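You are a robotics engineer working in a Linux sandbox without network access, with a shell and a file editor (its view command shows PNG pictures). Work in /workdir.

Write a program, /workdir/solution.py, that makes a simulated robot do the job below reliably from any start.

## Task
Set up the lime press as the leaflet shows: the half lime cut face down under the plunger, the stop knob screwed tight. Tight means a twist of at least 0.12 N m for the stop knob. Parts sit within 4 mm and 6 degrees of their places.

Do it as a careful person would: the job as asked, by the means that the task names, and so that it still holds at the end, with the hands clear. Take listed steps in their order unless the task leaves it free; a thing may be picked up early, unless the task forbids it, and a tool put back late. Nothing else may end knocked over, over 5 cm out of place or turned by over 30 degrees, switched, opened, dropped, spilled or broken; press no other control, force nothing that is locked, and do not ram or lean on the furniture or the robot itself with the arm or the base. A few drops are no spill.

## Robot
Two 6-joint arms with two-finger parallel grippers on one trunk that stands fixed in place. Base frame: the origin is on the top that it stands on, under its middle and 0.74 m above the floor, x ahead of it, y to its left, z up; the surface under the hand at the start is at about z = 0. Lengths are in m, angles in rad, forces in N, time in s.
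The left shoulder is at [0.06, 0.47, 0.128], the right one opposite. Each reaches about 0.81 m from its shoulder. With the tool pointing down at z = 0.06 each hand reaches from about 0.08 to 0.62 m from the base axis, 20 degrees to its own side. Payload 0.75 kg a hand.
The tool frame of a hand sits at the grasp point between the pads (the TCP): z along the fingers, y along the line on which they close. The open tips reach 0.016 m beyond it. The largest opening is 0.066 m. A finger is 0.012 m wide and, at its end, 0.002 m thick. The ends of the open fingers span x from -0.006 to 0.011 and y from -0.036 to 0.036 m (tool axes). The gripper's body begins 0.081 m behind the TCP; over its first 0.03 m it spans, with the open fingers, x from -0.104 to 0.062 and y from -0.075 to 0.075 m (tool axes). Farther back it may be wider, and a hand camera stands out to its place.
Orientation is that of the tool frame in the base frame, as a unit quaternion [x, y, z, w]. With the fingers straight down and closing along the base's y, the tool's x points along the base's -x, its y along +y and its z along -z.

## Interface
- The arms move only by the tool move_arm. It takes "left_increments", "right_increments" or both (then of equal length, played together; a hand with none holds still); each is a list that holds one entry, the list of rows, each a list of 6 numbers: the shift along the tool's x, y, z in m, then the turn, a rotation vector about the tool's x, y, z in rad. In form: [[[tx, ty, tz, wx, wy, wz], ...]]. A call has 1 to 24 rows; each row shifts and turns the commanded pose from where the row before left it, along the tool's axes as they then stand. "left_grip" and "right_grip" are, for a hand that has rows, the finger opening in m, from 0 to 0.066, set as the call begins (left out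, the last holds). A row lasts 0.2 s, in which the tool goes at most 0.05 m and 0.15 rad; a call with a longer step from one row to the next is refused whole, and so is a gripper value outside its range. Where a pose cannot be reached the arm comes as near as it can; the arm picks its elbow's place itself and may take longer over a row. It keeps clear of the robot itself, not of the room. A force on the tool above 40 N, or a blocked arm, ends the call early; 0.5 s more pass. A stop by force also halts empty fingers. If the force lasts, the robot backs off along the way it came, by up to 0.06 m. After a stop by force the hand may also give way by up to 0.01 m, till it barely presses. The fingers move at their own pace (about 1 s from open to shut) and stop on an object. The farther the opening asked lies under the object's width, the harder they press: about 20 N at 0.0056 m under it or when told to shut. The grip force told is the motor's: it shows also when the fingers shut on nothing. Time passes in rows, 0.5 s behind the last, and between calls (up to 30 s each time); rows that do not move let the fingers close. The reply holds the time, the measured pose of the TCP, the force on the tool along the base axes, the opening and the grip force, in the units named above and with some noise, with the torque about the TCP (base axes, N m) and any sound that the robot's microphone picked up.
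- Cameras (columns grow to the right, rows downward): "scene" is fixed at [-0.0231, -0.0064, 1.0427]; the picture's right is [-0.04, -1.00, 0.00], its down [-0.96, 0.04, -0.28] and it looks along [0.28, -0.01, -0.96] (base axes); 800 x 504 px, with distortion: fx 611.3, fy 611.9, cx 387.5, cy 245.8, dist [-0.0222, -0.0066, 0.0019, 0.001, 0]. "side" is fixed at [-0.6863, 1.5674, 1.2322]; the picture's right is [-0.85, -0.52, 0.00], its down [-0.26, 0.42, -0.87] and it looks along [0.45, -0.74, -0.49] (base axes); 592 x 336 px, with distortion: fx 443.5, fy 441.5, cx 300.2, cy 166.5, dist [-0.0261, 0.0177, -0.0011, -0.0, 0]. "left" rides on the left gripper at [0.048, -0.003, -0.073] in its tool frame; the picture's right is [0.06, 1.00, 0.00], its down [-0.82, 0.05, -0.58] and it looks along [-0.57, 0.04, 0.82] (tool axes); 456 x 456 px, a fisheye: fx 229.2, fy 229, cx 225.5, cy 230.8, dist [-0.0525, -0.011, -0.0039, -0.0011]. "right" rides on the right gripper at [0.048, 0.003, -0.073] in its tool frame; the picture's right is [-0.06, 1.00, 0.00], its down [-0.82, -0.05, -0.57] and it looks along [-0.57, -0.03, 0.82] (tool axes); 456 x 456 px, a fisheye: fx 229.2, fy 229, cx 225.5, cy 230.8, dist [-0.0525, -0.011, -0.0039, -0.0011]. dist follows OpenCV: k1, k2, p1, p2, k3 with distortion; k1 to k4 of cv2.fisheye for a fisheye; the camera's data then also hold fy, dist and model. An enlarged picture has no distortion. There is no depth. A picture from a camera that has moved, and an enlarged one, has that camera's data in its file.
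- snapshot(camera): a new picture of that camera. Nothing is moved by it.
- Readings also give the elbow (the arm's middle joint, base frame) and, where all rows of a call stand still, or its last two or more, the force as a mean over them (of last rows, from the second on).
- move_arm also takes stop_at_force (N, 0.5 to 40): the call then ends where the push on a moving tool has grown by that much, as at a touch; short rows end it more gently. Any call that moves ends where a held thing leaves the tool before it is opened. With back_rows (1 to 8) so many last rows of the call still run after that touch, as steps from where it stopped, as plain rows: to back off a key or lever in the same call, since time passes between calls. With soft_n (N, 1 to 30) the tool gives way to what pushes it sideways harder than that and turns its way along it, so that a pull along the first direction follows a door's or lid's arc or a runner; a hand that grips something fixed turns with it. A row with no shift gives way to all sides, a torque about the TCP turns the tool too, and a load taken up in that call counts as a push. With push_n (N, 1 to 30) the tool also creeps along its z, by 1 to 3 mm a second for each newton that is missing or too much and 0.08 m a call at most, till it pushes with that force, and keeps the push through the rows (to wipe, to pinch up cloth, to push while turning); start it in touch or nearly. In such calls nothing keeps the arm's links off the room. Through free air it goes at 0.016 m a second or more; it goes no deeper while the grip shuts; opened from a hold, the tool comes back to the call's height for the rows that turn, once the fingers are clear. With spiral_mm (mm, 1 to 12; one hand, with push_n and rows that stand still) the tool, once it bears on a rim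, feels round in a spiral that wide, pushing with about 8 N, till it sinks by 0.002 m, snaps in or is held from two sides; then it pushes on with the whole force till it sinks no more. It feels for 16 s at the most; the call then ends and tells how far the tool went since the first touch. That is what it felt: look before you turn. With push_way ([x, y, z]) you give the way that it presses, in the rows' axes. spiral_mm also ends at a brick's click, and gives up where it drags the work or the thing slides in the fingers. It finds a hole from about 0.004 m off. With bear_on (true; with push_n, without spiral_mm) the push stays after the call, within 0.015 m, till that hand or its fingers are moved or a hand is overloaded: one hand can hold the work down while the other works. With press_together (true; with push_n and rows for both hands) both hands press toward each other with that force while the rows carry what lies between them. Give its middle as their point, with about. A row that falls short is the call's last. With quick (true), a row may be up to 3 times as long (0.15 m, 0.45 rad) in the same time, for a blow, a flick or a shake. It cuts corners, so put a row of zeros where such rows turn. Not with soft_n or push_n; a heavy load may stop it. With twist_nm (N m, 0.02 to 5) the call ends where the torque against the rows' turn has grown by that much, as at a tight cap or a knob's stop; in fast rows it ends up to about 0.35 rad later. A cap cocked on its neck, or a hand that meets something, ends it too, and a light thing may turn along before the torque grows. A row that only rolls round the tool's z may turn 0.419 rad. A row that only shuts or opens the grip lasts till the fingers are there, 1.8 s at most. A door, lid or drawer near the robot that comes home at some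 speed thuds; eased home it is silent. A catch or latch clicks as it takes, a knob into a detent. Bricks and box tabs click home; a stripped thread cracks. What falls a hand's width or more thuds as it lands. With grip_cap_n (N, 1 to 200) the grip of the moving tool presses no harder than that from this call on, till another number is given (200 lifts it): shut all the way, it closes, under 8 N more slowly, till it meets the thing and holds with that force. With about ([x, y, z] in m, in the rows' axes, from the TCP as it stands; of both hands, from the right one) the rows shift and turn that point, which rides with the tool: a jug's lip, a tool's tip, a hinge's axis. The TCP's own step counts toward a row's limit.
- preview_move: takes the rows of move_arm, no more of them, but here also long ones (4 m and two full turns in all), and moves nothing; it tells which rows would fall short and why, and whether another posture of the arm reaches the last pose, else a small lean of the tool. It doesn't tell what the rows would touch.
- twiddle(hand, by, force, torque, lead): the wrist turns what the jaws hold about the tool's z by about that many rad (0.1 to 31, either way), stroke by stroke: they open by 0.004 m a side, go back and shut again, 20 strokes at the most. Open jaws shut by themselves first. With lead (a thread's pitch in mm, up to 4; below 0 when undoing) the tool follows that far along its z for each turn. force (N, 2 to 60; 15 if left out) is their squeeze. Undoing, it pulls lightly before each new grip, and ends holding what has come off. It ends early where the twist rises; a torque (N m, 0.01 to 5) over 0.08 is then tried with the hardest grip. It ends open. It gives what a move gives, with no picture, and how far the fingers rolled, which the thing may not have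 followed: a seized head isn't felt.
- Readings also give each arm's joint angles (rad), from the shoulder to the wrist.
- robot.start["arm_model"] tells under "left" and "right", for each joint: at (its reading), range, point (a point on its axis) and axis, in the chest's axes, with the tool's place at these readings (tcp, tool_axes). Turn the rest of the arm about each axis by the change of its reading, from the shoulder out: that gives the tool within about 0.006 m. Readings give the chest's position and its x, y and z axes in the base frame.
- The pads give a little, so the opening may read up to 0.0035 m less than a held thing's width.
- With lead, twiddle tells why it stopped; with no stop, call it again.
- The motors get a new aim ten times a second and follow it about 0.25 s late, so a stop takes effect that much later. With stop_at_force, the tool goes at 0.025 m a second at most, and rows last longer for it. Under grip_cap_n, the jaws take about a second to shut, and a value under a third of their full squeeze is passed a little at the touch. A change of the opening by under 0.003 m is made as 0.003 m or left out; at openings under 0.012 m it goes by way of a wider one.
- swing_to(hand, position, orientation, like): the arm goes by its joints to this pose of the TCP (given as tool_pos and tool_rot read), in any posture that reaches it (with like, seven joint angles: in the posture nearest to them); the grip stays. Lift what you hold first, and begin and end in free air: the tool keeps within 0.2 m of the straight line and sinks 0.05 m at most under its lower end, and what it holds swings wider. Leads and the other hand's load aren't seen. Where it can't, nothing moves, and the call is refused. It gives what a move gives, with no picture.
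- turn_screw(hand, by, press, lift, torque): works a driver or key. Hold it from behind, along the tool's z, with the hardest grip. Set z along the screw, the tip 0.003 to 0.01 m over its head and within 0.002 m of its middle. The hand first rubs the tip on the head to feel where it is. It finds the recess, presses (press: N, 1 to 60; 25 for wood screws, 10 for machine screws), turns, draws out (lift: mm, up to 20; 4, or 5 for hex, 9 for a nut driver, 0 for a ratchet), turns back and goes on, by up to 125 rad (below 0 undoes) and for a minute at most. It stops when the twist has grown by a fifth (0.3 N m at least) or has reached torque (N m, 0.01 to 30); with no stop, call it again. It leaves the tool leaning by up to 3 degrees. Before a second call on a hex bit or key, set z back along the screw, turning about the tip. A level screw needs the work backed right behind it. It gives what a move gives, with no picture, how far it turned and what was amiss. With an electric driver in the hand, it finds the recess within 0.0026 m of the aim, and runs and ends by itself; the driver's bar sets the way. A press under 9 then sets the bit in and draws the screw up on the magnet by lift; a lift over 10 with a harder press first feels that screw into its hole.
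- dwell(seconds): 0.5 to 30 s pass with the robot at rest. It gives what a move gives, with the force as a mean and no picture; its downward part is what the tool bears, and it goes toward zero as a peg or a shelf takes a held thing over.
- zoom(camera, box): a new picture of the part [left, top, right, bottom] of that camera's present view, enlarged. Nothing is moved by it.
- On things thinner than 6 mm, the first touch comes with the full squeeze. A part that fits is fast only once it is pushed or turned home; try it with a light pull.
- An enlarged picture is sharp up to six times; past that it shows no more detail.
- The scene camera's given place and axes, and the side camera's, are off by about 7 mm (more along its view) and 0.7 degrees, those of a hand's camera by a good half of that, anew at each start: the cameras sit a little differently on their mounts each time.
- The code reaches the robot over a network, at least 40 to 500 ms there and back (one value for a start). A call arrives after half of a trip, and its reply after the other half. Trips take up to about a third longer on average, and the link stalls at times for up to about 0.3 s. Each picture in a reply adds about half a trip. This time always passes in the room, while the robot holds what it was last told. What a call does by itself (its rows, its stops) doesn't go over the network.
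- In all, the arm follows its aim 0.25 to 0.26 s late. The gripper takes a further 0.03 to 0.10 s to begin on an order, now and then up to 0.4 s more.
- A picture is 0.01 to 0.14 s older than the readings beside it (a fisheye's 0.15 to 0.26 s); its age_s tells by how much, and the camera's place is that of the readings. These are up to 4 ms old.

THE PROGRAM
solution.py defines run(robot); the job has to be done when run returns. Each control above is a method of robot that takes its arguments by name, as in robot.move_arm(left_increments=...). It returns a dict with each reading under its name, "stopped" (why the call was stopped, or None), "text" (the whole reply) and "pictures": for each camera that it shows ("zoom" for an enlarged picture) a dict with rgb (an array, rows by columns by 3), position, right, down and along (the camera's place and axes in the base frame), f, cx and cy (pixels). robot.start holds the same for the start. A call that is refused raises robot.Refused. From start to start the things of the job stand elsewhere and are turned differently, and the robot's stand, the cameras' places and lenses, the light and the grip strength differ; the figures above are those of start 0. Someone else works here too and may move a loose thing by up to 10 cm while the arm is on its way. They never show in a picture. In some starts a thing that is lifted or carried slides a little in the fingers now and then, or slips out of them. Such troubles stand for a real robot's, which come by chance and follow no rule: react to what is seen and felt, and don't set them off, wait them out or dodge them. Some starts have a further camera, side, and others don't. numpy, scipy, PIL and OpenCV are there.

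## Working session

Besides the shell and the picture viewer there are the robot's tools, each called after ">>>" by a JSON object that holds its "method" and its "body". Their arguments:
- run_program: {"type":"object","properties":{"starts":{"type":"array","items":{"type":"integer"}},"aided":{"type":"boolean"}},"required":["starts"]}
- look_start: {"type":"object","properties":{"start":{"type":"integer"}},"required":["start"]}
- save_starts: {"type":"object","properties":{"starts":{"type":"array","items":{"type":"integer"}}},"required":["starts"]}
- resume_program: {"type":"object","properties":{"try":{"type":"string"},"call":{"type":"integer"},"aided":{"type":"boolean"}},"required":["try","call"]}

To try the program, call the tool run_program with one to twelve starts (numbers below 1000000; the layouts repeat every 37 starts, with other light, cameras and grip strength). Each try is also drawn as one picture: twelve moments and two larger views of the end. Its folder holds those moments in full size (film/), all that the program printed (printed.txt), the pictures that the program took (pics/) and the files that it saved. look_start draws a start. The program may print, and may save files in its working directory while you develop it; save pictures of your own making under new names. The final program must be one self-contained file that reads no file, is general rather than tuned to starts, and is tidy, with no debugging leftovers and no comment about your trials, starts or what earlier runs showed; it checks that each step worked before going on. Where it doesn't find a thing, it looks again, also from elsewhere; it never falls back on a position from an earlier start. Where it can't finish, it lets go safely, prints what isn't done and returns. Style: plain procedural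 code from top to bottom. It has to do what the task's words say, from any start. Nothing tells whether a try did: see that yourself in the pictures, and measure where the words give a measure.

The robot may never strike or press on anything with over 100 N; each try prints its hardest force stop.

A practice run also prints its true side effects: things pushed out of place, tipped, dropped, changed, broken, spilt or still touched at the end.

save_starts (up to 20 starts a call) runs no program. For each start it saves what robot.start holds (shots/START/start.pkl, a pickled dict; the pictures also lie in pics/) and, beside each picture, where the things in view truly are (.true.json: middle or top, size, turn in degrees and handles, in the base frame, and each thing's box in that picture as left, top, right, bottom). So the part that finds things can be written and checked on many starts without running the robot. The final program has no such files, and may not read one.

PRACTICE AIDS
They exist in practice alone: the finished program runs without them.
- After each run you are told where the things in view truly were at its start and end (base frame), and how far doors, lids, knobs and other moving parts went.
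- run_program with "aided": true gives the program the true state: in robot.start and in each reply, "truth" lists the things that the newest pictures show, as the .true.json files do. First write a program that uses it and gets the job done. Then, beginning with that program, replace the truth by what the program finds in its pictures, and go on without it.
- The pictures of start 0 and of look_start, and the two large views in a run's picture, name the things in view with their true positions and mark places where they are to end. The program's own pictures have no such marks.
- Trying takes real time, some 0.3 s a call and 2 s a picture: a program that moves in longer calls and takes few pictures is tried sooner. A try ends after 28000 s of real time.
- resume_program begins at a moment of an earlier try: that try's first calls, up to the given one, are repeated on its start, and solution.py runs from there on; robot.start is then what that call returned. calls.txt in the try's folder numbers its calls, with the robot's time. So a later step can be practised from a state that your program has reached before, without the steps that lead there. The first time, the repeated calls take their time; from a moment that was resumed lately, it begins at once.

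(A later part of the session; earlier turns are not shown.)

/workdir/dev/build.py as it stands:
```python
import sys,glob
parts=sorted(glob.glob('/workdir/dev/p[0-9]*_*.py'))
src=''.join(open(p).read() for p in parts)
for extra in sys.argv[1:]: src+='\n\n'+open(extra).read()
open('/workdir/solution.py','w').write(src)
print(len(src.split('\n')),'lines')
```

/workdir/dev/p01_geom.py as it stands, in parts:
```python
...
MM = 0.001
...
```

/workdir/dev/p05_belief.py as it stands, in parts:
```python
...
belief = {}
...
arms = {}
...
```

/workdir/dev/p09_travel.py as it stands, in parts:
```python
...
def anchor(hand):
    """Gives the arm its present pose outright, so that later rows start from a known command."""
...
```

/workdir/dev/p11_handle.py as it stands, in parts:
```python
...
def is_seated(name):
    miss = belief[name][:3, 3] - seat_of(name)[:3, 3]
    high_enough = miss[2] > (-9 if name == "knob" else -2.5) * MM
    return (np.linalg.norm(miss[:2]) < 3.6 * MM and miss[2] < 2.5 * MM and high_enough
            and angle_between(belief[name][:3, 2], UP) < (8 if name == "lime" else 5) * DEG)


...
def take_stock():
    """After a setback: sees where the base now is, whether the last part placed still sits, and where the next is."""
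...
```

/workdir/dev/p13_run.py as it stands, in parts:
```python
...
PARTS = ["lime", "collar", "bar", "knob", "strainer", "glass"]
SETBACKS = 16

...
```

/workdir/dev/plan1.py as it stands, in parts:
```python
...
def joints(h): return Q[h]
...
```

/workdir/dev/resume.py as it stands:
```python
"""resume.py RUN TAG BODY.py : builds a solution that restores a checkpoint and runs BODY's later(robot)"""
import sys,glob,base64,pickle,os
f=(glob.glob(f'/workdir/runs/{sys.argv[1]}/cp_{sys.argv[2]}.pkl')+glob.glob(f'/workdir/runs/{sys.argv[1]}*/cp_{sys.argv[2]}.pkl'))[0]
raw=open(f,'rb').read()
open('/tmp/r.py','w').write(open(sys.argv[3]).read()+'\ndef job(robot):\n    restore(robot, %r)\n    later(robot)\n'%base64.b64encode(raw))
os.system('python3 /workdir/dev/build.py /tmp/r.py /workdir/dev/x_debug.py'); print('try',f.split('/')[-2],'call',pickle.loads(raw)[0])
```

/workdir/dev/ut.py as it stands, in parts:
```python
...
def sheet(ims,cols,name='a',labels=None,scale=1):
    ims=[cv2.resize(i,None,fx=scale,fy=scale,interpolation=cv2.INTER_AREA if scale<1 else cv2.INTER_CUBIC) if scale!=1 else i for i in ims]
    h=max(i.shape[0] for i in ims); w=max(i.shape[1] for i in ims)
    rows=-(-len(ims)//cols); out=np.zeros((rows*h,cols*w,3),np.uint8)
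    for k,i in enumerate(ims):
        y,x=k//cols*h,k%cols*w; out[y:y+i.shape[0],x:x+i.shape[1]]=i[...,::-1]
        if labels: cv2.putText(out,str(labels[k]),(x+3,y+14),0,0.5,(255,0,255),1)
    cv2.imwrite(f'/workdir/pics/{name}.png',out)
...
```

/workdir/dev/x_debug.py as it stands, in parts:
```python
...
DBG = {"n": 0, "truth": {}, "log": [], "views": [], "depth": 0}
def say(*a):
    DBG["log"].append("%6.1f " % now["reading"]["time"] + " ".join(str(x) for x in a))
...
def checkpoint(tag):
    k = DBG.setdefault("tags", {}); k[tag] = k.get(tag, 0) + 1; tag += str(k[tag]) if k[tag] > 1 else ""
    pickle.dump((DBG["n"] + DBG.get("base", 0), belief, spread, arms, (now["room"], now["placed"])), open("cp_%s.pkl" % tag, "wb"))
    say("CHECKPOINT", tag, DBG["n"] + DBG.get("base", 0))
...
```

>>> {"method": "run_program", "body": {"starts": [461,471,474,469,454,479,444,445,452,456,475,477]}}

```text
start 461: the program ran to its end; ended at 1214 s after 538 calls; force stops 0; side effects: none; picture: runs/049_start461/film.png
truly, at the start (base frame, m): lime press base middle [0.168, 0.065, 0.092], turned -95.0 degrees; juice glass middle [0.384, -0.167, 0.03], turned -172.0 degrees; drip collar middle [0.164, -0.104, 0.021], turned -2.0 degrees; pip strainer middle [0.134, -0.272, 0.019], turned 94.0 degrees; half lime middle [0.302, -0.001, 0.013], turned -53.0 degrees; plunger bar middle [0.314, -0.318, 0.042], turned -151.0 degrees; stop knob middle [0.202, -0.226, 0.024], turned 55.0 degrees; lime press leaflet middle [0.499, 0.166, 0.133], turned -89.0 degrees; press board middle [0.226, -0.219, 0.005], turned -92.0 degrees
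truly, at the end (base frame, m): lime press base middle [0.169, 0.064, 0.092], turned -95.0 degrees; juice glass middle [0.169, 0.064, 0.048], turned -118.0 degrees; drip collar middle [0.168, 0.064, 0.082], turned -7.0 degrees; pip strainer middle [0.168, 0.063, 0.095], turned 0.0 degrees; half lime middle [0.169, 0.063, 0.112], turned -87.0 degrees; plunger bar middle [0.169, 0.064, 0.157], turned -95.0 degrees; stop knob middle [0.163, -0.001, 0.186], turned -24.0 degrees; press board middle [0.226, -0.219, 0.005], turned -92.0 degrees; lime press leaflet middle [0.499, 0.166, 0.133], turned -89.0 degrees

start 471: the program ran to its end; ended at 1774 s after 815 calls; force stops 0; side effects: none; picture: runs/049_start471/film.png
truly, at the start (base frame, m): lime press base middle [0.159, 0.075, 0.092], turned -55.0 degrees; juice glass middle [0.149, -0.186, 0.04], turned -16.0 degrees; drip collar middle [0.156, -0.367, 0.011], turned 81.0 degrees; pip strainer middle [0.268, -0.303, 0.019], turned 34.0 degrees; half lime middle [0.336, -0.02, 0.013], turned -86.0 degrees; plunger bar middle [0.3, -0.098, 0.042], turned -180.0 degrees; stop knob middle [0.221, -0.166, 0.024], turned -36.0 degrees; lime press leaflet middle [0.488, 0.158, 0.133], turned -86.0 degrees; press board middle [0.234, -0.197, 0.005], turned -90.0 degrees
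truly, at the end (base frame, m): lime press base middle [0.159, 0.076, 0.092], turned -54.0 degrees; juice glass middle [0.159, 0.076, 0.048], turned -33.0 degrees; drip collar middle [0.159, 0.076, 0.082], turned -130.0 degrees; pip strainer middle [0.159, 0.076, 0.095], turned -18.0 degrees; half lime middle [0.159, 0.077, 0.112], turned 22.0 degrees; plunger bar middle [0.159, 0.077, 0.157], turned 126.0 degrees; stop knob middle [0.197, 0.023, 0.186], turned -3.0 degrees; lime press leaflet middle [0.488, 0.158, 0.133], turned -86.0 degrees; press board middle [0.234, -0.197, 0.005], turned -90.0 degrees

start 474: the program ran to its end; ended at 1356 s after 512 calls; force stops 0; side effects: none; picture: runs/049_start474/film.png
truly, at the start (base frame, m): lime press base middle [0.215, 0.1, 0.092], turned 105.0 degrees; juice glass middle [0.281, -0.338, 0.03], turned -57.0 degrees; drip collar middle [0.224, -0.054, 0.021], turned 26.0 degrees; pip strainer middle [0.137, -0.184, 0.016], turned 1.0 degrees; half lime middle [0.178, -0.387, 0.013], turned 177.0 degrees; plunger bar middle [0.404, -0.128, 0.038], turned 180.0 degrees; stop knob middle [0.252, -0.173, 0.024], turned 61.0 degrees; press board middle [0.257, -0.178, 0.005], turned -90.0 degrees; lime press leaflet middle [0.506, 0.152, 0.133], turned -87.0 degrees
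truly, at the end (base frame, m): lime press base middle [0.215, 0.1, 0.092], turned 105.0 degrees; juice glass middle [0.215, 0.101, 0.048], turned 159.0 degrees; drip collar middle [0.216, 0.102, 0.082], turned 10.0 degrees; pip strainer middle [0.162, -0.555, 0.009], turned 122.0 degrees; half lime middle [0.344, -0.397, 0.013], turned -110.0 degrees; plunger bar middle [0.404, -0.127, 0.038], turned 180.0 degrees; stop knob middle [0.252, -0.173, 0.024], turned 61.0 degrees
Not done: the stop knob is not tight
Not done: the strainer is not in its place
Not done: the lime is not in its place
Not done: the bar is not in its place
Not done: the knob is not in its place

start 469: the program ran to its end; ended at 1774 s after 762 calls; force stops 0; side effects: none; picture: runs/049_start469/film.png
truly, at the start (base frame, m): lime press base middle [0.186, 0.081, 0.092], turned -103.0 degrees; juice glass middle [0.33, -0.284, 0.04], turned -146.0 degrees; drip collar middle [0.346, -0.013, 0.011], turned -84.0 degrees; pip strainer middle [0.151, -0.211, 0.01], turned -40.0 degrees; half lime middle [0.291, -0.361, 0.013], turned 91.0 degrees; plunger bar middle [0.432, -0.151, 0.038], turned -165.0 degrees; stop knob middle [0.324, -0.167, 0.024], turned 89.0 degrees; press board middle [0.285, -0.2, 0.005], turned -90.0 degrees; lime press leaflet middle [0.545, 0.128, 0.133], turned -97.0 degrees
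truly, at the end (base frame, m): lime press base middle [0.183, 0.081, 0.092], turned -105.0 degrees; juice glass middle [0.183, 0.081, 0.048], turned -96.0 degrees; drip collar middle [0.182, 0.081, 0.082], turned -73.0 degrees; pip strainer middle [0.182, 0.081, 0.095], turned -175.0 degrees; half lime middle [0.182, 0.081, 0.112], turned 24.0 degrees; plunger bar middle [0.184, 0.082, 0.157], turned -106.0 degrees; stop knob middle [0.166, 0.019, 0.186], turned 132.0 degrees; press board middle [0.285, -0.2, 0.005], turned -90.0 degrees

start 454: the program ran to its end; ended at 1198 s after 576 calls; force stops 0; side effects: none; picture: runs/049_start454/film.png
truly, at the start (base frame, m): lime press base middle [0.261, 0.082, 0.092], turned -152.0 degrees; juice glass middle [0.324, -0.35, 0.035], turned 82.0 degrees; drip collar middle [0.278, -0.112, 0.021], turned -85.0 degrees; pip strainer middle [0.236, -0.365, 0.009], turned 178.0 degrees; half lime middle [0.405, -0.069, 0.017], turned -80.0 degrees; plunger bar middle [0.499, -0.266, 0.032], turned -113.0 degrees; stop knob middle [0.305, -0.199, 0.024], turned 51.0 degrees; press board middle [0.285, -0.196, 0.005], turned -84.0 degrees; lime press leaflet middle [0.566, 0.162, 0.133], turned -88.0 degrees
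truly, at the end (base frame, m): lime press base middle [0.261, 0.082, 0.092], turned -152.0 degrees; juice glass middle [0.26, 0.082, 0.048], turned -71.0 degrees; drip collar middle [0.26, 0.083, 0.082], turned 25.0 degrees; pip strainer middle [0.26, 0.082, 0.095], turned 21.0 degrees; half lime middle [0.26, 0.083, 0.112], turned 25.0 degrees; plunger bar middle [0.26, 0.082, 0.157], turned -152.0 degrees; stop knob middle [0.203, 0.052, 0.186], turned 109.0 degrees; press board middle [0.285, -0.196, 0.005], turned -84.0 degrees

start 479: the program ran to its end; ended at 1544 s after 683 calls; force stops 0; side effects: none; picture: runs/049_start479/film.png
truly, at the start (base frame, m): lime press base middle [0.291, 0.084, 0.092], turned -92.0 degrees; juice glass middle [0.181, -0.158, 0.03], turned -65.0 degrees; drip collar middle [0.397, -0.111, 0.021], turned 60.0 degrees; pip strainer middle [0.168, -0.06, 0.009], turned 97.0 degrees; half lime middle [0.24, -0.33, 0.018], turned 152.0 degrees; plunger bar middle [0.485, -0.248, 0.038], turned 5.0 degrees; stop knob middle [0.358, -0.202, 0.024], turned -112.0 degrees; lime press leaflet middle [0.585, 0.141, 0.133], turned -90.0 degrees; press board middle [0.344, -0.184, 0.005], turned -93.0 degrees
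truly, at the end (base frame, m): lime press base middle [0.279, 0.081, 0.092], turned -100.0 degrees; juice glass middle [0.278, 0.081, 0.048], turned -69.0 degrees; drip collar middle [0.279, 0.082, 0.082], turned 69.0 degrees; pip strainer middle [0.28, 0.081, 0.095], turned 135.0 degrees; half lime middle [0.28, 0.083, 0.112], turned -52.0 degrees; plunger bar middle [0.279, 0.08, 0.157], turned 80.0 degrees; stop knob middle [0.268, 0.017, 0.186], turned -81.0 degrees; press board middle [0.323, -0.189, 0.005], turned -94.0 degrees

start 444: the program ran to its end; ended at 1222 s after 529 calls; force stops 0; side effects: none; picture: runs/049_start444/film.png
truly, at the start (base frame, m): lime press base middle [0.293, 0.068, 0.092], turned -179.0 degrees; juice glass middle [0.244, -0.386, 0.03], turned 170.0 degrees; drip collar middle [0.202, -0.191, 0.012], turned 78.0 degrees; pip strainer middle [0.439, -0.089, 0.019], turned 27.0 degrees; half lime middle [0.314, -0.122, 0.023], turned 68.0 degrees; plunger bar middle [0.506, -0.23, 0.037], turned -37.0 degrees; stop knob middle [0.347, -0.209, 0.024], turned 38.0 degrees; press board middle [0.334, -0.208, 0.005], turned -91.0 degrees; lime press leaflet middle [0.607, 0.156, 0.133], turned -90.0 degrees
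truly, at the end (base frame, m): lime press base middle [0.293, 0.068, 0.092], turned -179.0 degrees; juice glass middle [0.294, 0.067, 0.048], turned -16.0 degrees; drip collar middle [0.295, 0.067, 0.082], turned 168.0 degrees; pip strainer middle [0.294, 0.067, 0.095], turned 82.0 degrees; half lime middle [0.294, 0.066, 0.112], turned 153.0 degrees; plunger bar middle [0.294, 0.068, 0.157], turned 1.0 degrees; stop knob middle [0.228, 0.067, 0.186], turned 84.0 degrees; press board middle [0.335, -0.207, 0.005], turned -92.0 degrees

start 445: the program ran to its end; ended at 1276 s after 570 calls; force stops 0; side effects: none; picture: runs/049_start445/film.png
truly, at the start (base frame, m): lime press base middle [0.3, 0.058, 0.092], turned 89.0 degrees; juice glass middle [0.242, -0.425, 0.03], turned -120.0 degrees; drip collar middle [0.388, -0.363, 0.017], turned -159.0 degrees; pip strainer middle [0.217, -0.274, 0.019], turned -7.0 degrees; half lime middle [0.299, -0.155, 0.023], turned -85.0 degrees; plunger bar middle [0.42, -0.141, 0.042], turned 67.0 degrees; stop knob middle [0.334, -0.261, 0.024], turned 85.0 degrees; lime press leaflet middle [0.602, 0.094, 0.133], turned -92.0 degrees; press board middle [0.326, -0.215, 0.005], turned -95.0 degrees
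truly, at the end (base frame, m): lime press base middle [0.3, 0.058, 0.092], turned 88.0 degrees; juice glass middle [0.301, 0.057, 0.048], turned -16.0 degrees; drip collar middle [0.3, 0.057, 0.082], turned -63.0 degrees; pip strainer middle [0.3, 0.058, 0.095], turned 130.0 degrees; half lime middle [0.301, 0.058, 0.112], turned -33.0 degrees; plunger bar middle [0.299, 0.058, 0.157], turned 89.0 degrees; stop knob middle [0.302, 0.123, 0.186], turned 43.0 degrees; press board middle [0.326, -0.215, 0.005], turned -95.0 degrees

start 452: the program ran to its end; ended at 1054 s after 549 calls; force stops 0; side effects: none; picture: runs/049_start452/film.png
truly, at the start (base frame, m): lime press base middle [0.204, 0.095, 0.092], turned -47.0 degrees; juice glass middle [0.353, -0.011, 0.03], turned -98.0 degrees; drip collar middle [0.158, -0.287, 0.016], turned 7.0 degrees; pip strainer middle [0.259, -0.336, 0.017], turned -30.0 degrees; half lime middle [0.318, -0.149, 0.023], turned 65.0 degrees; plunger bar middle [0.448, -0.186, 0.032], turned -80.0 degrees; stop knob middle [0.326, -0.213, 0.024], turned 11.0 degrees; press board middle [0.285, -0.2, 0.005], turned -90.0 degrees; lime press leaflet middle [0.562, 0.146, 0.133], turned -87.0 degrees
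truly, at the end (base frame, m): lime press base middle [0.204, 0.096, 0.092], turned -47.0 degrees; juice glass middle [0.204, 0.096, 0.048], turned -144.0 degrees; drip collar middle [0.204, 0.096, 0.082], turned -123.0 degrees; pip strainer middle [0.204, 0.095, 0.095], turned 130.0 degrees; half lime middle [0.204, 0.095, 0.112], turned -109.0 degrees; plunger bar middle [0.204, 0.096, 0.157], turned -47.0 degrees; stop knob middle [0.249, 0.049, 0.186], turned -24.0 degrees; press board middle [0.285, -0.2, 0.005], turned -90.0 degrees

start 456: the program ran to its end; ended at 1185 s after 540 calls; force stops 0; side effects: none; picture: runs/049_start456/film.png
truly, at the start (base frame, m): lime press base middle [0.204, 0.045, 0.092], turned 134.0 degrees; juice glass middle [0.375, -0.038, 0.03], turned 157.0 degrees; drip collar middle [0.188, -0.228, 0.017], turned -72.0 degrees; pip strainer middle [0.197, -0.382, 0.019], turned 12.0 degrees; half lime middle [0.286, -0.164, 0.023], turned 121.0 degrees; plunger bar middle [0.433, -0.379, 0.038], turned 10.0 degrees; stop knob middle [0.31, -0.25, 0.024], turned 70.0 degrees; press board middle [0.305, -0.278, 0.005], turned -97.0 degrees; lime press leaflet middle [0.555, 0.078, 0.133], turned -89.0 degrees
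truly, at the end (base frame, m): lime press base middle [0.204, 0.045, 0.092], turned 134.0 degrees; juice glass middle [0.204, 0.045, 0.048], turned 171.0 degrees; drip collar middle [0.205, 0.045, 0.082], turned -69.0 degrees; pip strainer middle [0.205, 0.046, 0.095], turned 157.0 degrees; half lime middle [0.204, 0.045, 0.112], turned 172.0 degrees; plunger bar middle [0.205, 0.044, 0.157], turned 134.0 degrees; stop knob middle [0.159, 0.092, 0.186], turned 54.0 degrees; press board middle [0.305, -0.278, 0.005], turned -97.0 degrees

start 475: the program ran to its end; ended at 1052 s after 557 calls; force stops 0; side effects: none; picture: runs/049_start475/film.png
truly, at the start (base frame, m): lime press base middle [0.197, 0.036, 0.092], turned 49.0 degrees; juice glass middle [0.133, -0.242, 0.035], turned -3.0 degrees; drip collar middle [0.257, -0.317, 0.021], turned 65.0 degrees; pip strainer middle [0.177, -0.145, 0.019], turned -135.0 degrees; half lime middle [0.234, -0.429, 0.013], turned -70.0 degrees; plunger bar middle [0.363, -0.159, 0.042], turned 81.0 degrees; stop knob middle [0.268, -0.224, 0.024], turned -148.0 degrees; press board middle [0.266, -0.237, 0.005], turned -83.0 degrees; lime press leaflet middle [0.537, 0.111, 0.133], turned -87.0 degrees
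truly, at the end (base frame, m): lime press base middle [0.197, 0.036, 0.092], turned 49.0 degrees; juice glass middle [0.196, 0.035, 0.048], turned -54.0 degrees; drip collar middle [0.197, 0.036, 0.082], turned 174.0 degrees; pip strainer middle [0.197, 0.035, 0.095], turned 166.0 degrees; half lime middle [0.197, 0.035, 0.112], turned -148.0 degrees; plunger bar middle [0.197, 0.036, 0.157], turned 49.0 degrees; stop knob middle [0.24, 0.085, 0.186], turned -90.0 degrees; press board middle [0.266, -0.237, 0.005], turned -83.0 degrees

start 477: the program ran to its end; ended at 943 s after 507 calls; force stops 0; side effects: none; picture: runs/049_start477/film.png
truly, at the start (base frame, m): lime press base middle [0.193, 0.031, 0.092], turned -135.0 degrees; juice glass middle [0.138, -0.148, 0.03], turned 72.0 degrees; drip collar middle [0.175, -0.275, 0.016], turned -59.0 degrees; pip strainer middle [0.297, -0.386, 0.019], turned -163.0 degrees; half lime middle [0.346, -0.058, 0.013], turned -57.0 degrees; plunger bar middle [0.434, -0.289, 0.04], turned -24.0 degrees; stop knob middle [0.272, -0.251, 0.024], turned 36.0 degrees; press board middle [0.304, -0.269, 0.005], turned -87.0 degrees; lime press leaflet middle [0.55, 0.104, 0.133], turned -90.0 degrees
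truly, at the end (base frame, m): lime press base middle [0.192, 0.031, 0.092], turned -134.0 degrees; juice glass middle [0.193, 0.031, 0.048], turned -170.0 degrees; drip collar middle [0.192, 0.03, 0.082], turned -102.0 degrees; pip strainer middle [0.191, 0.029, 0.095], turned 163.0 degrees; half lime middle [0.192, 0.03, 0.112], turned -70.0 degrees; plunger bar middle [0.192, 0.03, 0.157], turned 46.0 degrees; stop knob middle [0.147, -0.016, 0.186], turned 65.0 degrees; press board middle [0.304, -0.269, 0.005], turned -87.0 degrees
```

View /workdir/runs/049_start474/film.png

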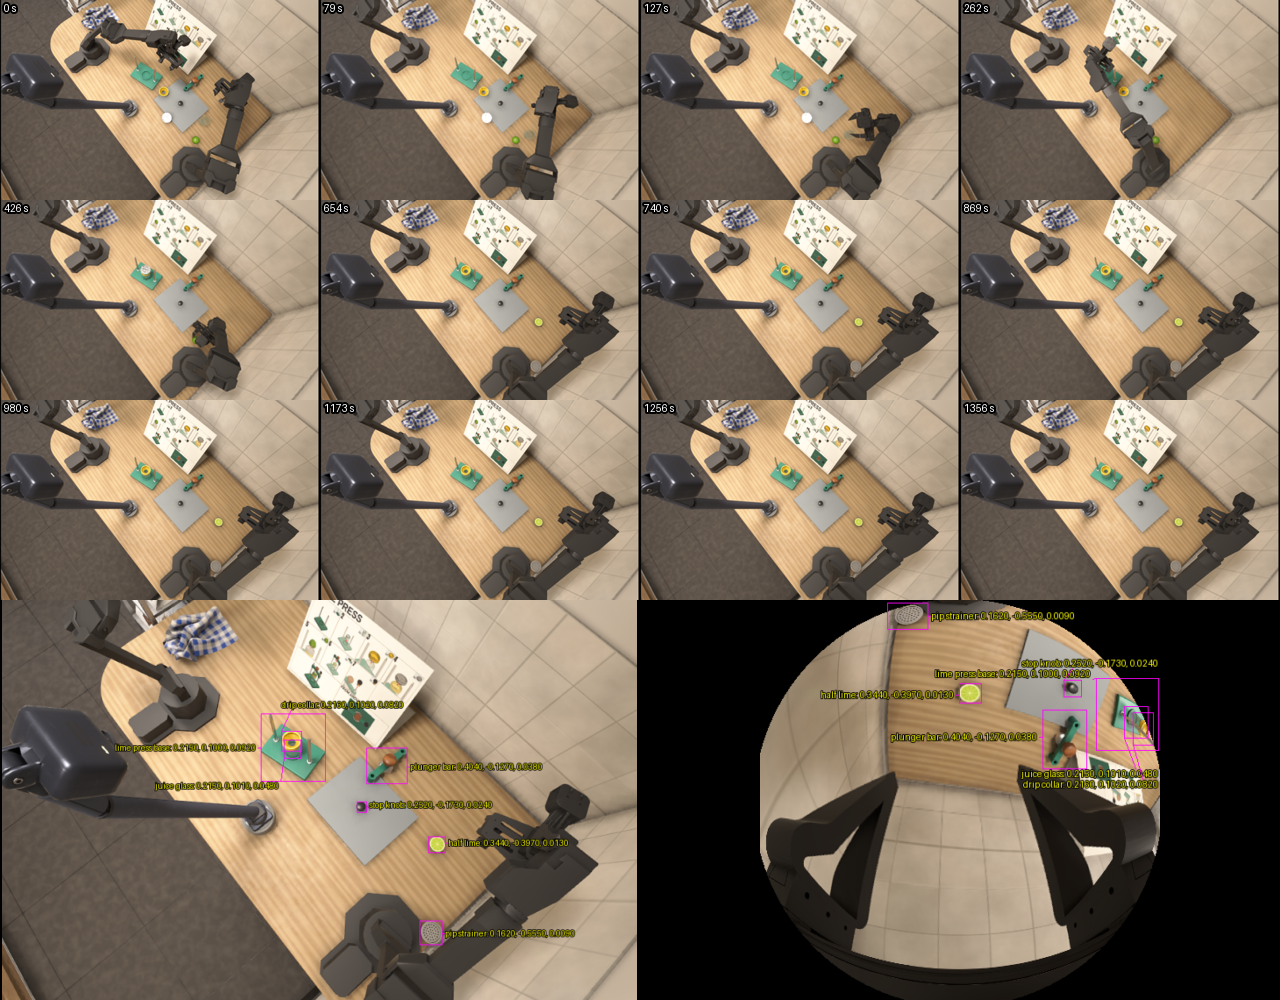

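```bash
cd /workdir/runs/049_start474; ls pics | grep png | tr '\n' ' ' | cut -c1-2500; echo; sed -n 70,135p calls.txt | awk '{printf "%s:%s:%s ", $1,$2,$4}'
```

```text
000_left.png 000_right.png 000_scene.png 000_side.png 010_scene.png 011_zoom.png 012_scene.png 013_zoom.png 014_zoom.png 015_zoom.png 016_zoom.png 018_zoom.png 019_zoom.png 023_right.png 026_right.png 031_right.png 032_right.png 033_zoom.png 034_zoom.png 039_right.png 042_right.png 049_scene.png 053_right.png 058_scene.png 059_zoom.png 063_right.png 064_zoom.png 070_right.png 072_right.png 087_scene.png 091_right.png 096_scene.png 097_zoom.png 101_right.png 102_zoom.png 108_right.png 110_right.png 117_right.png 125_right.png 128_right.png 133_right.png 139_right.png 141_right.png 147_right.png 151_right.png 154_right.png 159_right.png 164_right.png 167_right.png 173_right.png 178_right.png 181_right.png 185_right.png 191_right.png 192_zoom.png 194_right.png 195_zoom.png 202_right.png 203_zoom.png 209_right.png 210_zoom.png 213_right.png 214_zoom.png 216_right.png 224_scene.png 227_right.png 228_right.png 232_scene.png 235_right.png 236_zoom.png 239_right.png 240_zoom.png 242_right.png 243_zoom.png 251_right.png 257_scene.png 260_right.png 261_right.png 265_scene.png 268_right.png 269_zoom.png 272_right.png 273_zoom.png 276_right.png 277_zoom.png 290_scene.png 293_right.png 295_right.png 301_scene.png 304_right.png 305_right.png 309_scene.png 310_zoom.png 314_right.png 315_zoom.png 319_right.png 326_scene.png 329_right.png 330_right.png 334_scene.png 335_zoom.png 339_right.png 340_zoom.png 343_right.png 350_scene.png 353_right.png 354_right.png 358_scene.png 359_zoom.png 363_right.png 364_zoom.png 367_right.png 374_scene.png 377_right.png 378_right.png 382_scene.png 383_zoom.png 387_right.png 388_zoom.png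 391_right.png 398_scene.png 401_right.png 402_right.png 406_scene.png 407_zoom.png 411_right.png 412_zoom.png 415_right.png 421_scene.png 424_right.png 425_right.png 429_scene.png 430_zoom.png 434_right.png 435_zoom.png 438_right.png 444_scene.png 447_right.png 448_right.png 452_scene.png 453_zoom.png 457_right.png 458_zoom.png 461_right.png 467_scene.png 470_right.png 471_right.png 475_scene.png 476_zoom.png 480_right.png 481_zoom.png 484_right.png 490_scene.png 493_right.png 494_right.png 498_scene.png 499_zoom.png 503_right.png 504_zoom.png 507_right.png 513_scene.png 516_right.png 517_right.png 521_scene.png 522_zoom.png 526_right.png 527_zoom.png 530_right.png 536_scene.png 539_right.png 540_right.png 544_scene.png 545_zoom.png 549_right.png 550_zoom.png 

70:169.6:move_arm 71:169.8:snapshot 72:176.1:move_arm 73:178.0:move_arm 74:178.8:swing_to 75:179.0:snapshot 76:180.0:zoom 77:188.0:move_arm 78:191.3:move_arm 79:191.5:snapshot 80:192.0:zoom 81:195.8:move_arm 82:197.2:move_arm 83:204.6:move_arm 84:206.2:move_arm 85:206.4:snapshot 86:210.0:move_arm 87:210.2:snapshot 88:212.3:move_arm 89:213.9:move_arm 90:216.2:move_arm 91:217.7:move_arm 92:220.1:move_arm 93:220.3:snapshot 94:245.6:move_arm 95:251.2:move_arm 96:256.6:move_arm 97:262.1:move_arm 98:266.1:move_arm 99:266.3:snapshot 100:269.2:move_arm 101:271.7:move_arm 102:271.8:snapshot 103:274.2:move_arm 104:276.3:move_arm 105:278.7:move_arm 106:278.9:snapshot 107:281.1:move_arm 108:282.6:move_arm 109:289.8:move_arm 110:294.9:move_arm 111:295.0:snapshot 112:299.9:move_arm 113:300.1:snapshot 114:302.3:move_arm 115:303.9:move_arm 116:306.2:move_arm 117:307.6:move_arm 118:310.1:move_arm 119:310.3:snapshot 120:317.4:move_arm 121:322.1:move_arm 122:322.3:snapshot 123:324.9:move_arm 124:327.4:move_arm 125:327.6:snapshot 126:330.1:move_arm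 127:332.1:move_arm 128:334.6:move_arm 129:334.8:snapshot 130:336.8:move_arm 131:344.0:move_arm 132:349.5:move_arm 133:350.8:move_arm 134:350.9:snapshot 135:355.4:move_arm 
```

```bash
cd /workdir/dev; python3 - <<'E'
from ut import *
d='/workdir/runs/049_start474/pics/'
N=['185_right','194_right','202_right','203_zoom','209_right','210_zoom','213_right','214_zoom','216_right','224_scene','227_right','228_right','235_right','239_right','240_zoom','242_right','243_zoom','251_right','257_scene','260_right','268_right','272_right','276_right','290_scene']
ims=[]
for n in N:
    im=cv2.imread(d+n+'.png')[...,::-1]
    if 'scene' in n: im=im[60:460,200:750]
    ims.append(cv2.resize(im,(300,300) if 'scene' not in n else (300,218),interpolation=cv2.INTER_AREA))
sheet(ims,6,'a',N)
E
sed -n 136,260p /workdir/runs/049_start474/calls.txt | awk '{printf "%s:%s:%s ", $1,$2,substr($4,1,2)}'
```

```text
136:355.5:sn 137:357.6:mo 138:359.4:mo 139:361.3:mo 140:362.8:mo 141:365.2:mo 142:365.4:sn 143:373.2:mo 144:378.7:mo 145:382.1:mo 146:382.3:sn 147:385.4:mo 148:387.9:mo 149:388.0:sn 150:390.6:mo 151:392.7:mo 152:394.9:mo 153:395.1:sn 154:397.1:mo 155:404.2:mo 156:409.8:mo 157:413.9:mo 158:414.1:sn 159:414.5:zo 160:418.5:mo 161:418.7:sn 162:419.1:zo 163:421.1:mo 164:422.7:mo 165:425.6:mo 166:427.1:mo 167:429.6:mo 168:429.7:sn 169:430.0:zo 170:437.9:mo 171:443.4:mo 172:448.9:mo 173:453.8:mo 174:454.0:sn 175:455.0:zo 176:457.9:mo 177:460.6:mo 178:460.8:sn 179:461.7:zo 180:464.3:mo 181:464.5:sn 182:466.5:mo 183:468.9:mo 184:469.8:sw 185:475.6:mo 186:479.7:mo 187:480.6:sw 188:480.8:sn 189:487.7:mo 190:489.3:mo 191:489.5:sn 192:490.2:sn 193:496.5:mo 194:498.3:mo 195:499.2:sw 196:499.5:sn 197:506.4:mo 198:508.2:mo 199:508.4:sn 200:508.9:zo 201:511.6:mo 202:517.8:mo 203:517.9:sn 204:518.4:zo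 205:520.7:mo 206:520.8:sn 207:521.3:zo 208:523.4:mo 209:525.0:mo 210:527.3:mo 211:533.6:mo 212:535.0:mo 213:537.4:mo 214:537.5:sn 215:540.5:mo 216:542.2:mo 217:548.4:mo 218:551.0:mo 219:551.9:sw 220:552.1:sn 221:559.0:mo 222:560.7:mo 223:560.9:sn 224:561.6:sn 225:567.9:mo 226:569.8:mo 227:570.6:sw 228:570.8:sn 229:577.5:mo 230:579.3:mo 231:579.5:sn 232:580.0:zo 233:582.3:mo 234:588.4:mo 235:588.5:sn 236:589.0:zo 237:595.9:mo 238:600.0:mo 239:600.1:sn 240:600.5:zo 241:603.3:mo 242:605.2:mo 243:606.8:mo 244:608.9:mo 245:610.4:mo 246:612.5:mo 247:614.9:mo 248:620.8:mo 249:626.3:mo 250:627.5:mo 251:628.4:sw 252:628.6:sn 253:635.6:mo 254:637.4:mo 255:637.6:sn 256:641.7:mo 257:641.9:sn 258:648.3:mo 259:650.5:mo 260:651.3:sw 
```

View /workdir/pics/a.png

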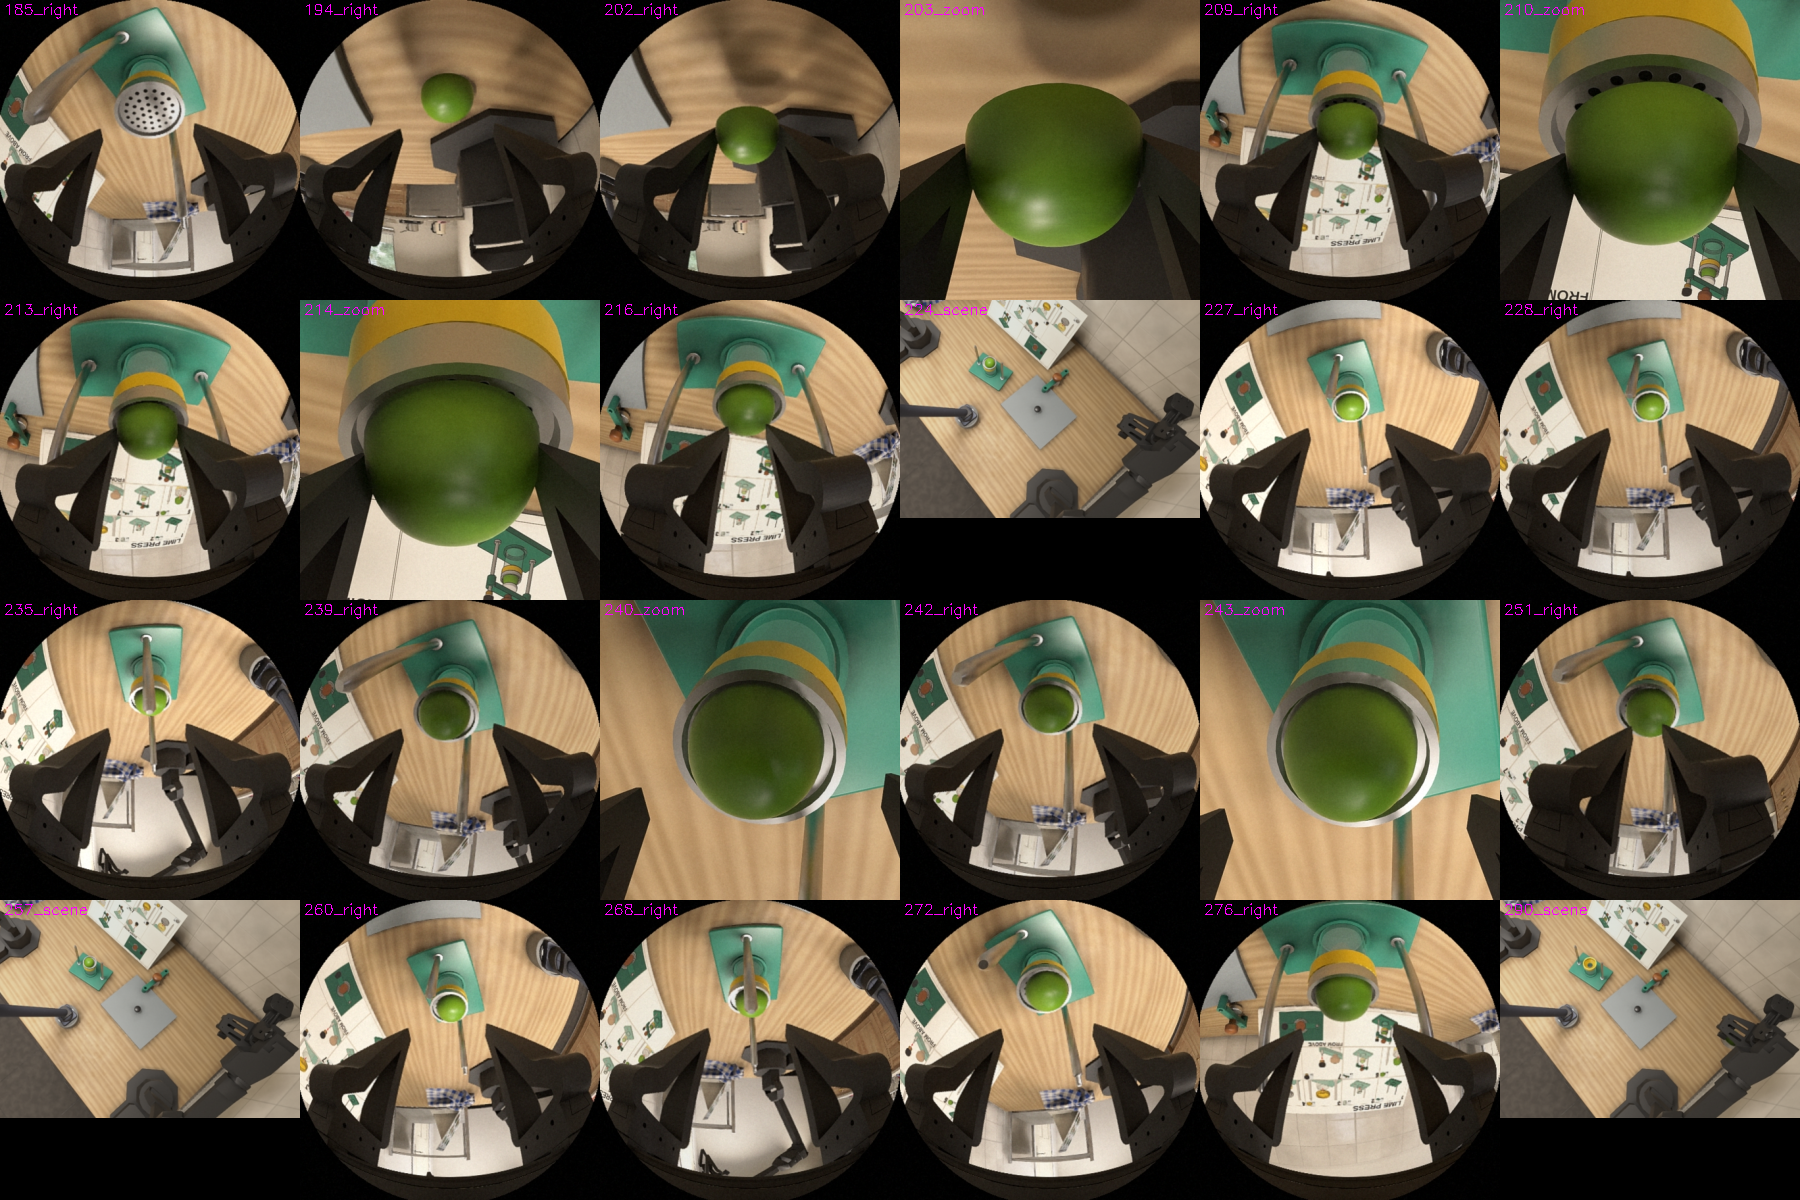

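```bash
cd /workdir/dev; sed -i 's/^SETBACKS = 16/SETBACKS = 16/' p13_run.py; cat > /tmp/few.py <<'E'
SETBACKS = 6
E
python3 build.py /tmp/few.py x_debug.py; cat p04_shapes.py; sed -n 103,150p p08_see.py
```

```text
1871 lines


# ---------------------------------------------------------------- the parts (mm, from the middle of the underside)

POST_X = 65.2 * MM
POST = [(0, 16.5), (8.8, 16.5), (8.8, 22.6), (5, 22.6)]
SLEEVE = [(5.9, 0), (12, 0), (12, 29.4), (5.9, 29.4), (5.9, 0)]
DOME = [(22.3 * np.cos(a), 2.5 + 22.8 * np.sin(a)) for a in np.arange(0, 90, 10) * DEG]
HOLES = np.array([rot_z(a)[:, 0] * 6.53 * ring + 14.4 * UP
                  for ring in range(4) for a in np.arange(0, 360, 60 / max(ring, 0.1)) * DEG]) * MM
PITH = np.array([(rot_z(a)[:, 0] * 18.6 * MM, rot_z(a)[:, 1]) for a in np.arange(0, 360, 5) * DEG]).transpose(1, 0, 2)
SHAPES = {
    "base": {"pieces": [
        slab(87.5, 57.5, 0.4, 16.5, 3.2),
        turned([(0, 15.5), (32.2, 15.5), (32.2, 16.5), (32.2, 23.7), (28.2, 23.7), (26.2, 21.6), (26.2, 16.5),
                (0, 16.5)], soft=(1,)),
        turned(POST + [(5, 176), (2.5, 180), (0, 180)], soft=(3, 4), x=-65.2),
        turned(POST + [(5, 170), (3.8, 172), (2.95, 172), (2.95, 181.4), (2, 183), (0, 183)], soft=(3, 4, 6, 7),
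               x=65.2)]},
    "glass": {"clear": True, "faint": 0.006,
              "pieces": [turned([(0, 0), (25.3, 0), (26, 60), (23, 60), (22.1, 6.3), (0, 6.3)])]},
    "collar": {"pieces": [turned([(12, 0), (19.6, 0), (22.7, 3.8), (22.7, 7), (29, 7), (29, 22), (25.4, 22),
                                  (24.5, 21), (24.5, 12), (12, 3), (12, 0)], soft=(2, 3))]},
    "strainer": {"pieces": [turned([(0, 0), (20.5, 0), (24.3, 3.8), (24.3, 7.2), (29, 7.2), (29, 18), (25.9, 18),
                                    (25.9, 13.2), (0, 13.2)], soft=(2, 3))], "holes": HOLES},
    "lime": {"pieces": [turned([(0, 0), (22.3, 0)] + DOME + [(0, 25.3)], soft=range(2, 13))], "marks": [PITH]},
    "bar": {"pieces": [
        slab(56.7, 10.7, 16.2, 29.3, 2), turned(SLEEVE, x=65), turned(SLEEVE, x=-65),
        turned([(0, 0), (22, 0), (22, 8.1), (19.1, 12.2), (10, 18), (10, 41), (19.8, 46), (19.8, 57), (17.5, 60),
                (0, 64)], soft=range(2, 10))]},
    "knob": {"pieces": [turned([(0, 0), (9, 0), (9, 14), (12.9, 14), (13.87, 15), (13.87, 25), (11.2, 27.5), (0, 27.9)],
                               soft=range(3, 8))]},
    "board": {"pieces": [slab(130, 110, 0, 10, 1)]},
}
POST_TIPS = [{"pieces": [turned([(5, 16)] + top, soft=range(7))], "faint": 0.03} for top in (
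    [(5, 20), (3.8, 22), (2.95, 22), (2.95, 31.4), (2, 33), (0, 33)], [(5, 26), (2.5, 30), (0, 30)])]

FINGER_EDGES = np.array([[(4.5, -0.6, 16), (-4.6, 0.5, 16)], [(-2.5, 0.1, 14.2), (-23.9, 6, -45)],
                         [(8.5, 2.5, 14.8), (14.6, 14.9, -15)]]) * MM
FINGER_HULL = np.array([(7, -0.8, 16.5), (-6, 0.5, 16.5), (-2, 0, 16), (8.5, 2, 16.5), (-28, 7, -56), (30, 5, -56),
                        (22, 27, -44), (38, 10, -55), (38, 60, -55), (-28, 45, -70)]) * MM


def at_fingers(points, width):
    """Points of one finger, given from its pad, for both fingers at this opening (tool frame)."""
    return [(points + [0, width / 2, 0]) * [1, side, 1] for side in (1, -1)]
def rest_on_top(name):
    """Takes in that a loose part rests on the board or the table, and flat unless it leans on an edge or has tumbled.
    The lean of the lime follows from how far it overhangs."""
    pose, lowest, board = belief[name], lowest_point(name, belief[name]), (belief["board"], BODIES["board"][0])
    edge = footprint(*board, pose[:2, 3])
    level, normal = 10 * MM * (edge < -5 * MM or edge < 5 * MM < lowest[2]), UP
    off = {top: footprint(belief[top], BODIES[top][0], carry(pose, skin_of(name))[:, :2]).min() > 3 * MM
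           for top in ("board", "base")}
    if name == "lime" and -2 * MM < edge < 21 * MM:
        outward = unit(footprint(*board, pose[:2, 3] + np.eye(2) * MM) - edge)
        lean = np.arctan2(10 * MM, edge + 21 * MM)
        level, normal = 22.3 * MM * np.sin(lean), np.r_[outward * np.sin(lean), np.cos(lean)]
    links = np.zeros((3, len(spread)))
    if off["base"] and (level or off["board"]) and pose[2, 2] > (0.8 if name == "lime" else 0.95):
        links[:, block(name)] = np.eye(6)[2:5]
        miss = np.r_[level - pose[2, 3], np.cross(pose[:3, 2], normal)[:2]]
        error = np.array([0.2 * MM, 0.2 * DEG, 0.2 * DEG])
    else:
        links[0, block(name)] = np.r_[UP, np.cross(lowest - pose[:3, 3], UP)]
        floor = ground_under(lowest)[2] if is_tumbled(name) or level else 0
        links, miss, error = links[:1], np.array([floor - lowest[2]]), np.array([0.5 * MM])
    if abs(miss[0]) < (12 if off["base"] else 6) * MM:
        before = links @ spread @ links.T
        after = np.linalg.inv(np.linalg.inv(before) + np.diag(error**-2))
        learn(links, after @ (miss / error**2), before, after)


def follow_base(view, play, tries=12):
    """Looks at the base, which may have been pushed by so much, and takes along what stands on it."""
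    riders = {name: inverse(belief["base"]) @ belief[name] for name in now["placed"]}
    loosen("base", doubt_of((play, play, 0), (0, 0, 12 * play)))
    seen = look(view, "base", tries)
    for name, pose in riders.items():
        belief[name] = belief["base"] @ pose
    return seen


def suppose(camera, name, pose, doubt):
    """Starts anew with a thing whose place on the table is known only as this camera sees it."""
    believe(name, pose, doubt)
    links = links_of(camera, name)
    links[:, block(name)] = 0
    tie(name, -np.diag([1, 1, 0, 0, 0, 1]) @ links)


# ---------------------------------------------------------------- finding things by colour

CELL = 2 * MM
```

>>> {"method": "run_program", "body": {"starts": [474], "aided": true}}

```text
start 474: the program ran to its end; ended at 1146 s after 554 calls; force stops 0; side effects: none; picture: runs/050_start474/film.png
truly, at the start (base frame, m): lime press base middle [0.215, 0.1, 0.092], turned 105.0 degrees; juice glass middle [0.281, -0.338, 0.03], turned -57.0 degrees; drip collar middle [0.224, -0.054, 0.021], turned 26.0 degrees; pip strainer middle [0.137, -0.184, 0.016], turned 1.0 degrees; half lime middle [0.178, -0.387, 0.013], turned 177.0 degrees; plunger bar middle [0.404, -0.128, 0.038], turned 180.0 degrees; stop knob middle [0.252, -0.173, 0.024], turned 61.0 degrees; press board middle [0.257, -0.178, 0.005], turned -90.0 degrees; lime press leaflet middle [0.506, 0.152, 0.133], turned -87.0 degrees
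truly, at the end (base frame, m): lime press base middle [0.214, 0.1, 0.092], turned 105.0 degrees; juice glass middle [0.215, 0.101, 0.048], turned 36.0 degrees; drip collar middle [0.215, 0.1, 0.082], turned 11.0 degrees; pip strainer middle [0.216, 0.1, 0.095], turned 83.0 degrees; half lime middle [0.217, 0.1, 0.112], turned 16.0 degrees; plunger bar middle [0.215, 0.1, 0.157], turned -75.0 degrees; stop knob middle [0.198, 0.163, 0.186], turned 48.0 degrees
```

```bash
cd /workdir/dev; cat > y2.py <<'E'
def later(robot):
    for h in arms:
        arms[h].update(command=joints(h), adrift=True)
        anchor(h)
    belief.pop("lime")
    take_stock()
    say("TRUTH", {n: (np.array(t["centre"]) / MM, t["tilt"]) for n, t in DBG["truth"].items() if n in ("lime", "strainer", "base")})
    checkpoint("fallen")
    if "lime" in belief:
        is_seated("lime")
E
python3 resume.py 050_start474 lime y2.py
```

```text
1884 lines
try 050_start474 call 98
```

>>> {"method": "resume_program", "body": {"try": "049_start474", "call": 187, "aided": true}}

```text
start 474: the program ran to its end; ended at 513 s after 17 calls; force stops 0; side effects: none; picture: runs/051_start474/film.png
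truly, at the start (base frame, m): lime press base middle [0.215, 0.1, 0.092], turned 105.0 degrees; juice glass middle [0.281, -0.338, 0.03], turned -57.0 degrees; drip collar middle [0.224, -0.054, 0.021], turned 26.0 degrees; pip strainer middle [0.137, -0.184, 0.016], turned 1.0 degrees; half lime middle [0.178, -0.387, 0.013], turned 177.0 degrees; plunger bar middle [0.404, -0.128, 0.038], turned 180.0 degrees; stop knob middle [0.252, -0.173, 0.024], turned 61.0 degrees; press board middle [0.257, -0.178, 0.005], turned -90.0 degrees; lime press leaflet middle [0.506, 0.152, 0.133], turned -87.0 degrees
truly, at the end (base frame, m): lime press base middle [0.215, 0.1, 0.092], turned 105.0 degrees; juice glass middle [0.214, 0.101, 0.048], turned 161.0 degrees; drip collar middle [0.213, 0.101, 0.082], turned 18.0 degrees; pip strainer middle [0.214, 0.1, 0.095], turned 86.0 degrees; half lime middle [0.215, 0.098, 0.113], turned 24.0 degrees; plunger bar middle [0.404, -0.127, 0.038], turned 180.0 degrees; stop knob middle [0.252, -0.173, 0.024], turned 61.0 degrees; press board middle [0.257, -0.178, 0.005], turned -90.0 degrees; lime press leaflet middle [0.506, 0.152, 0.133], turned -87.0 degrees
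```

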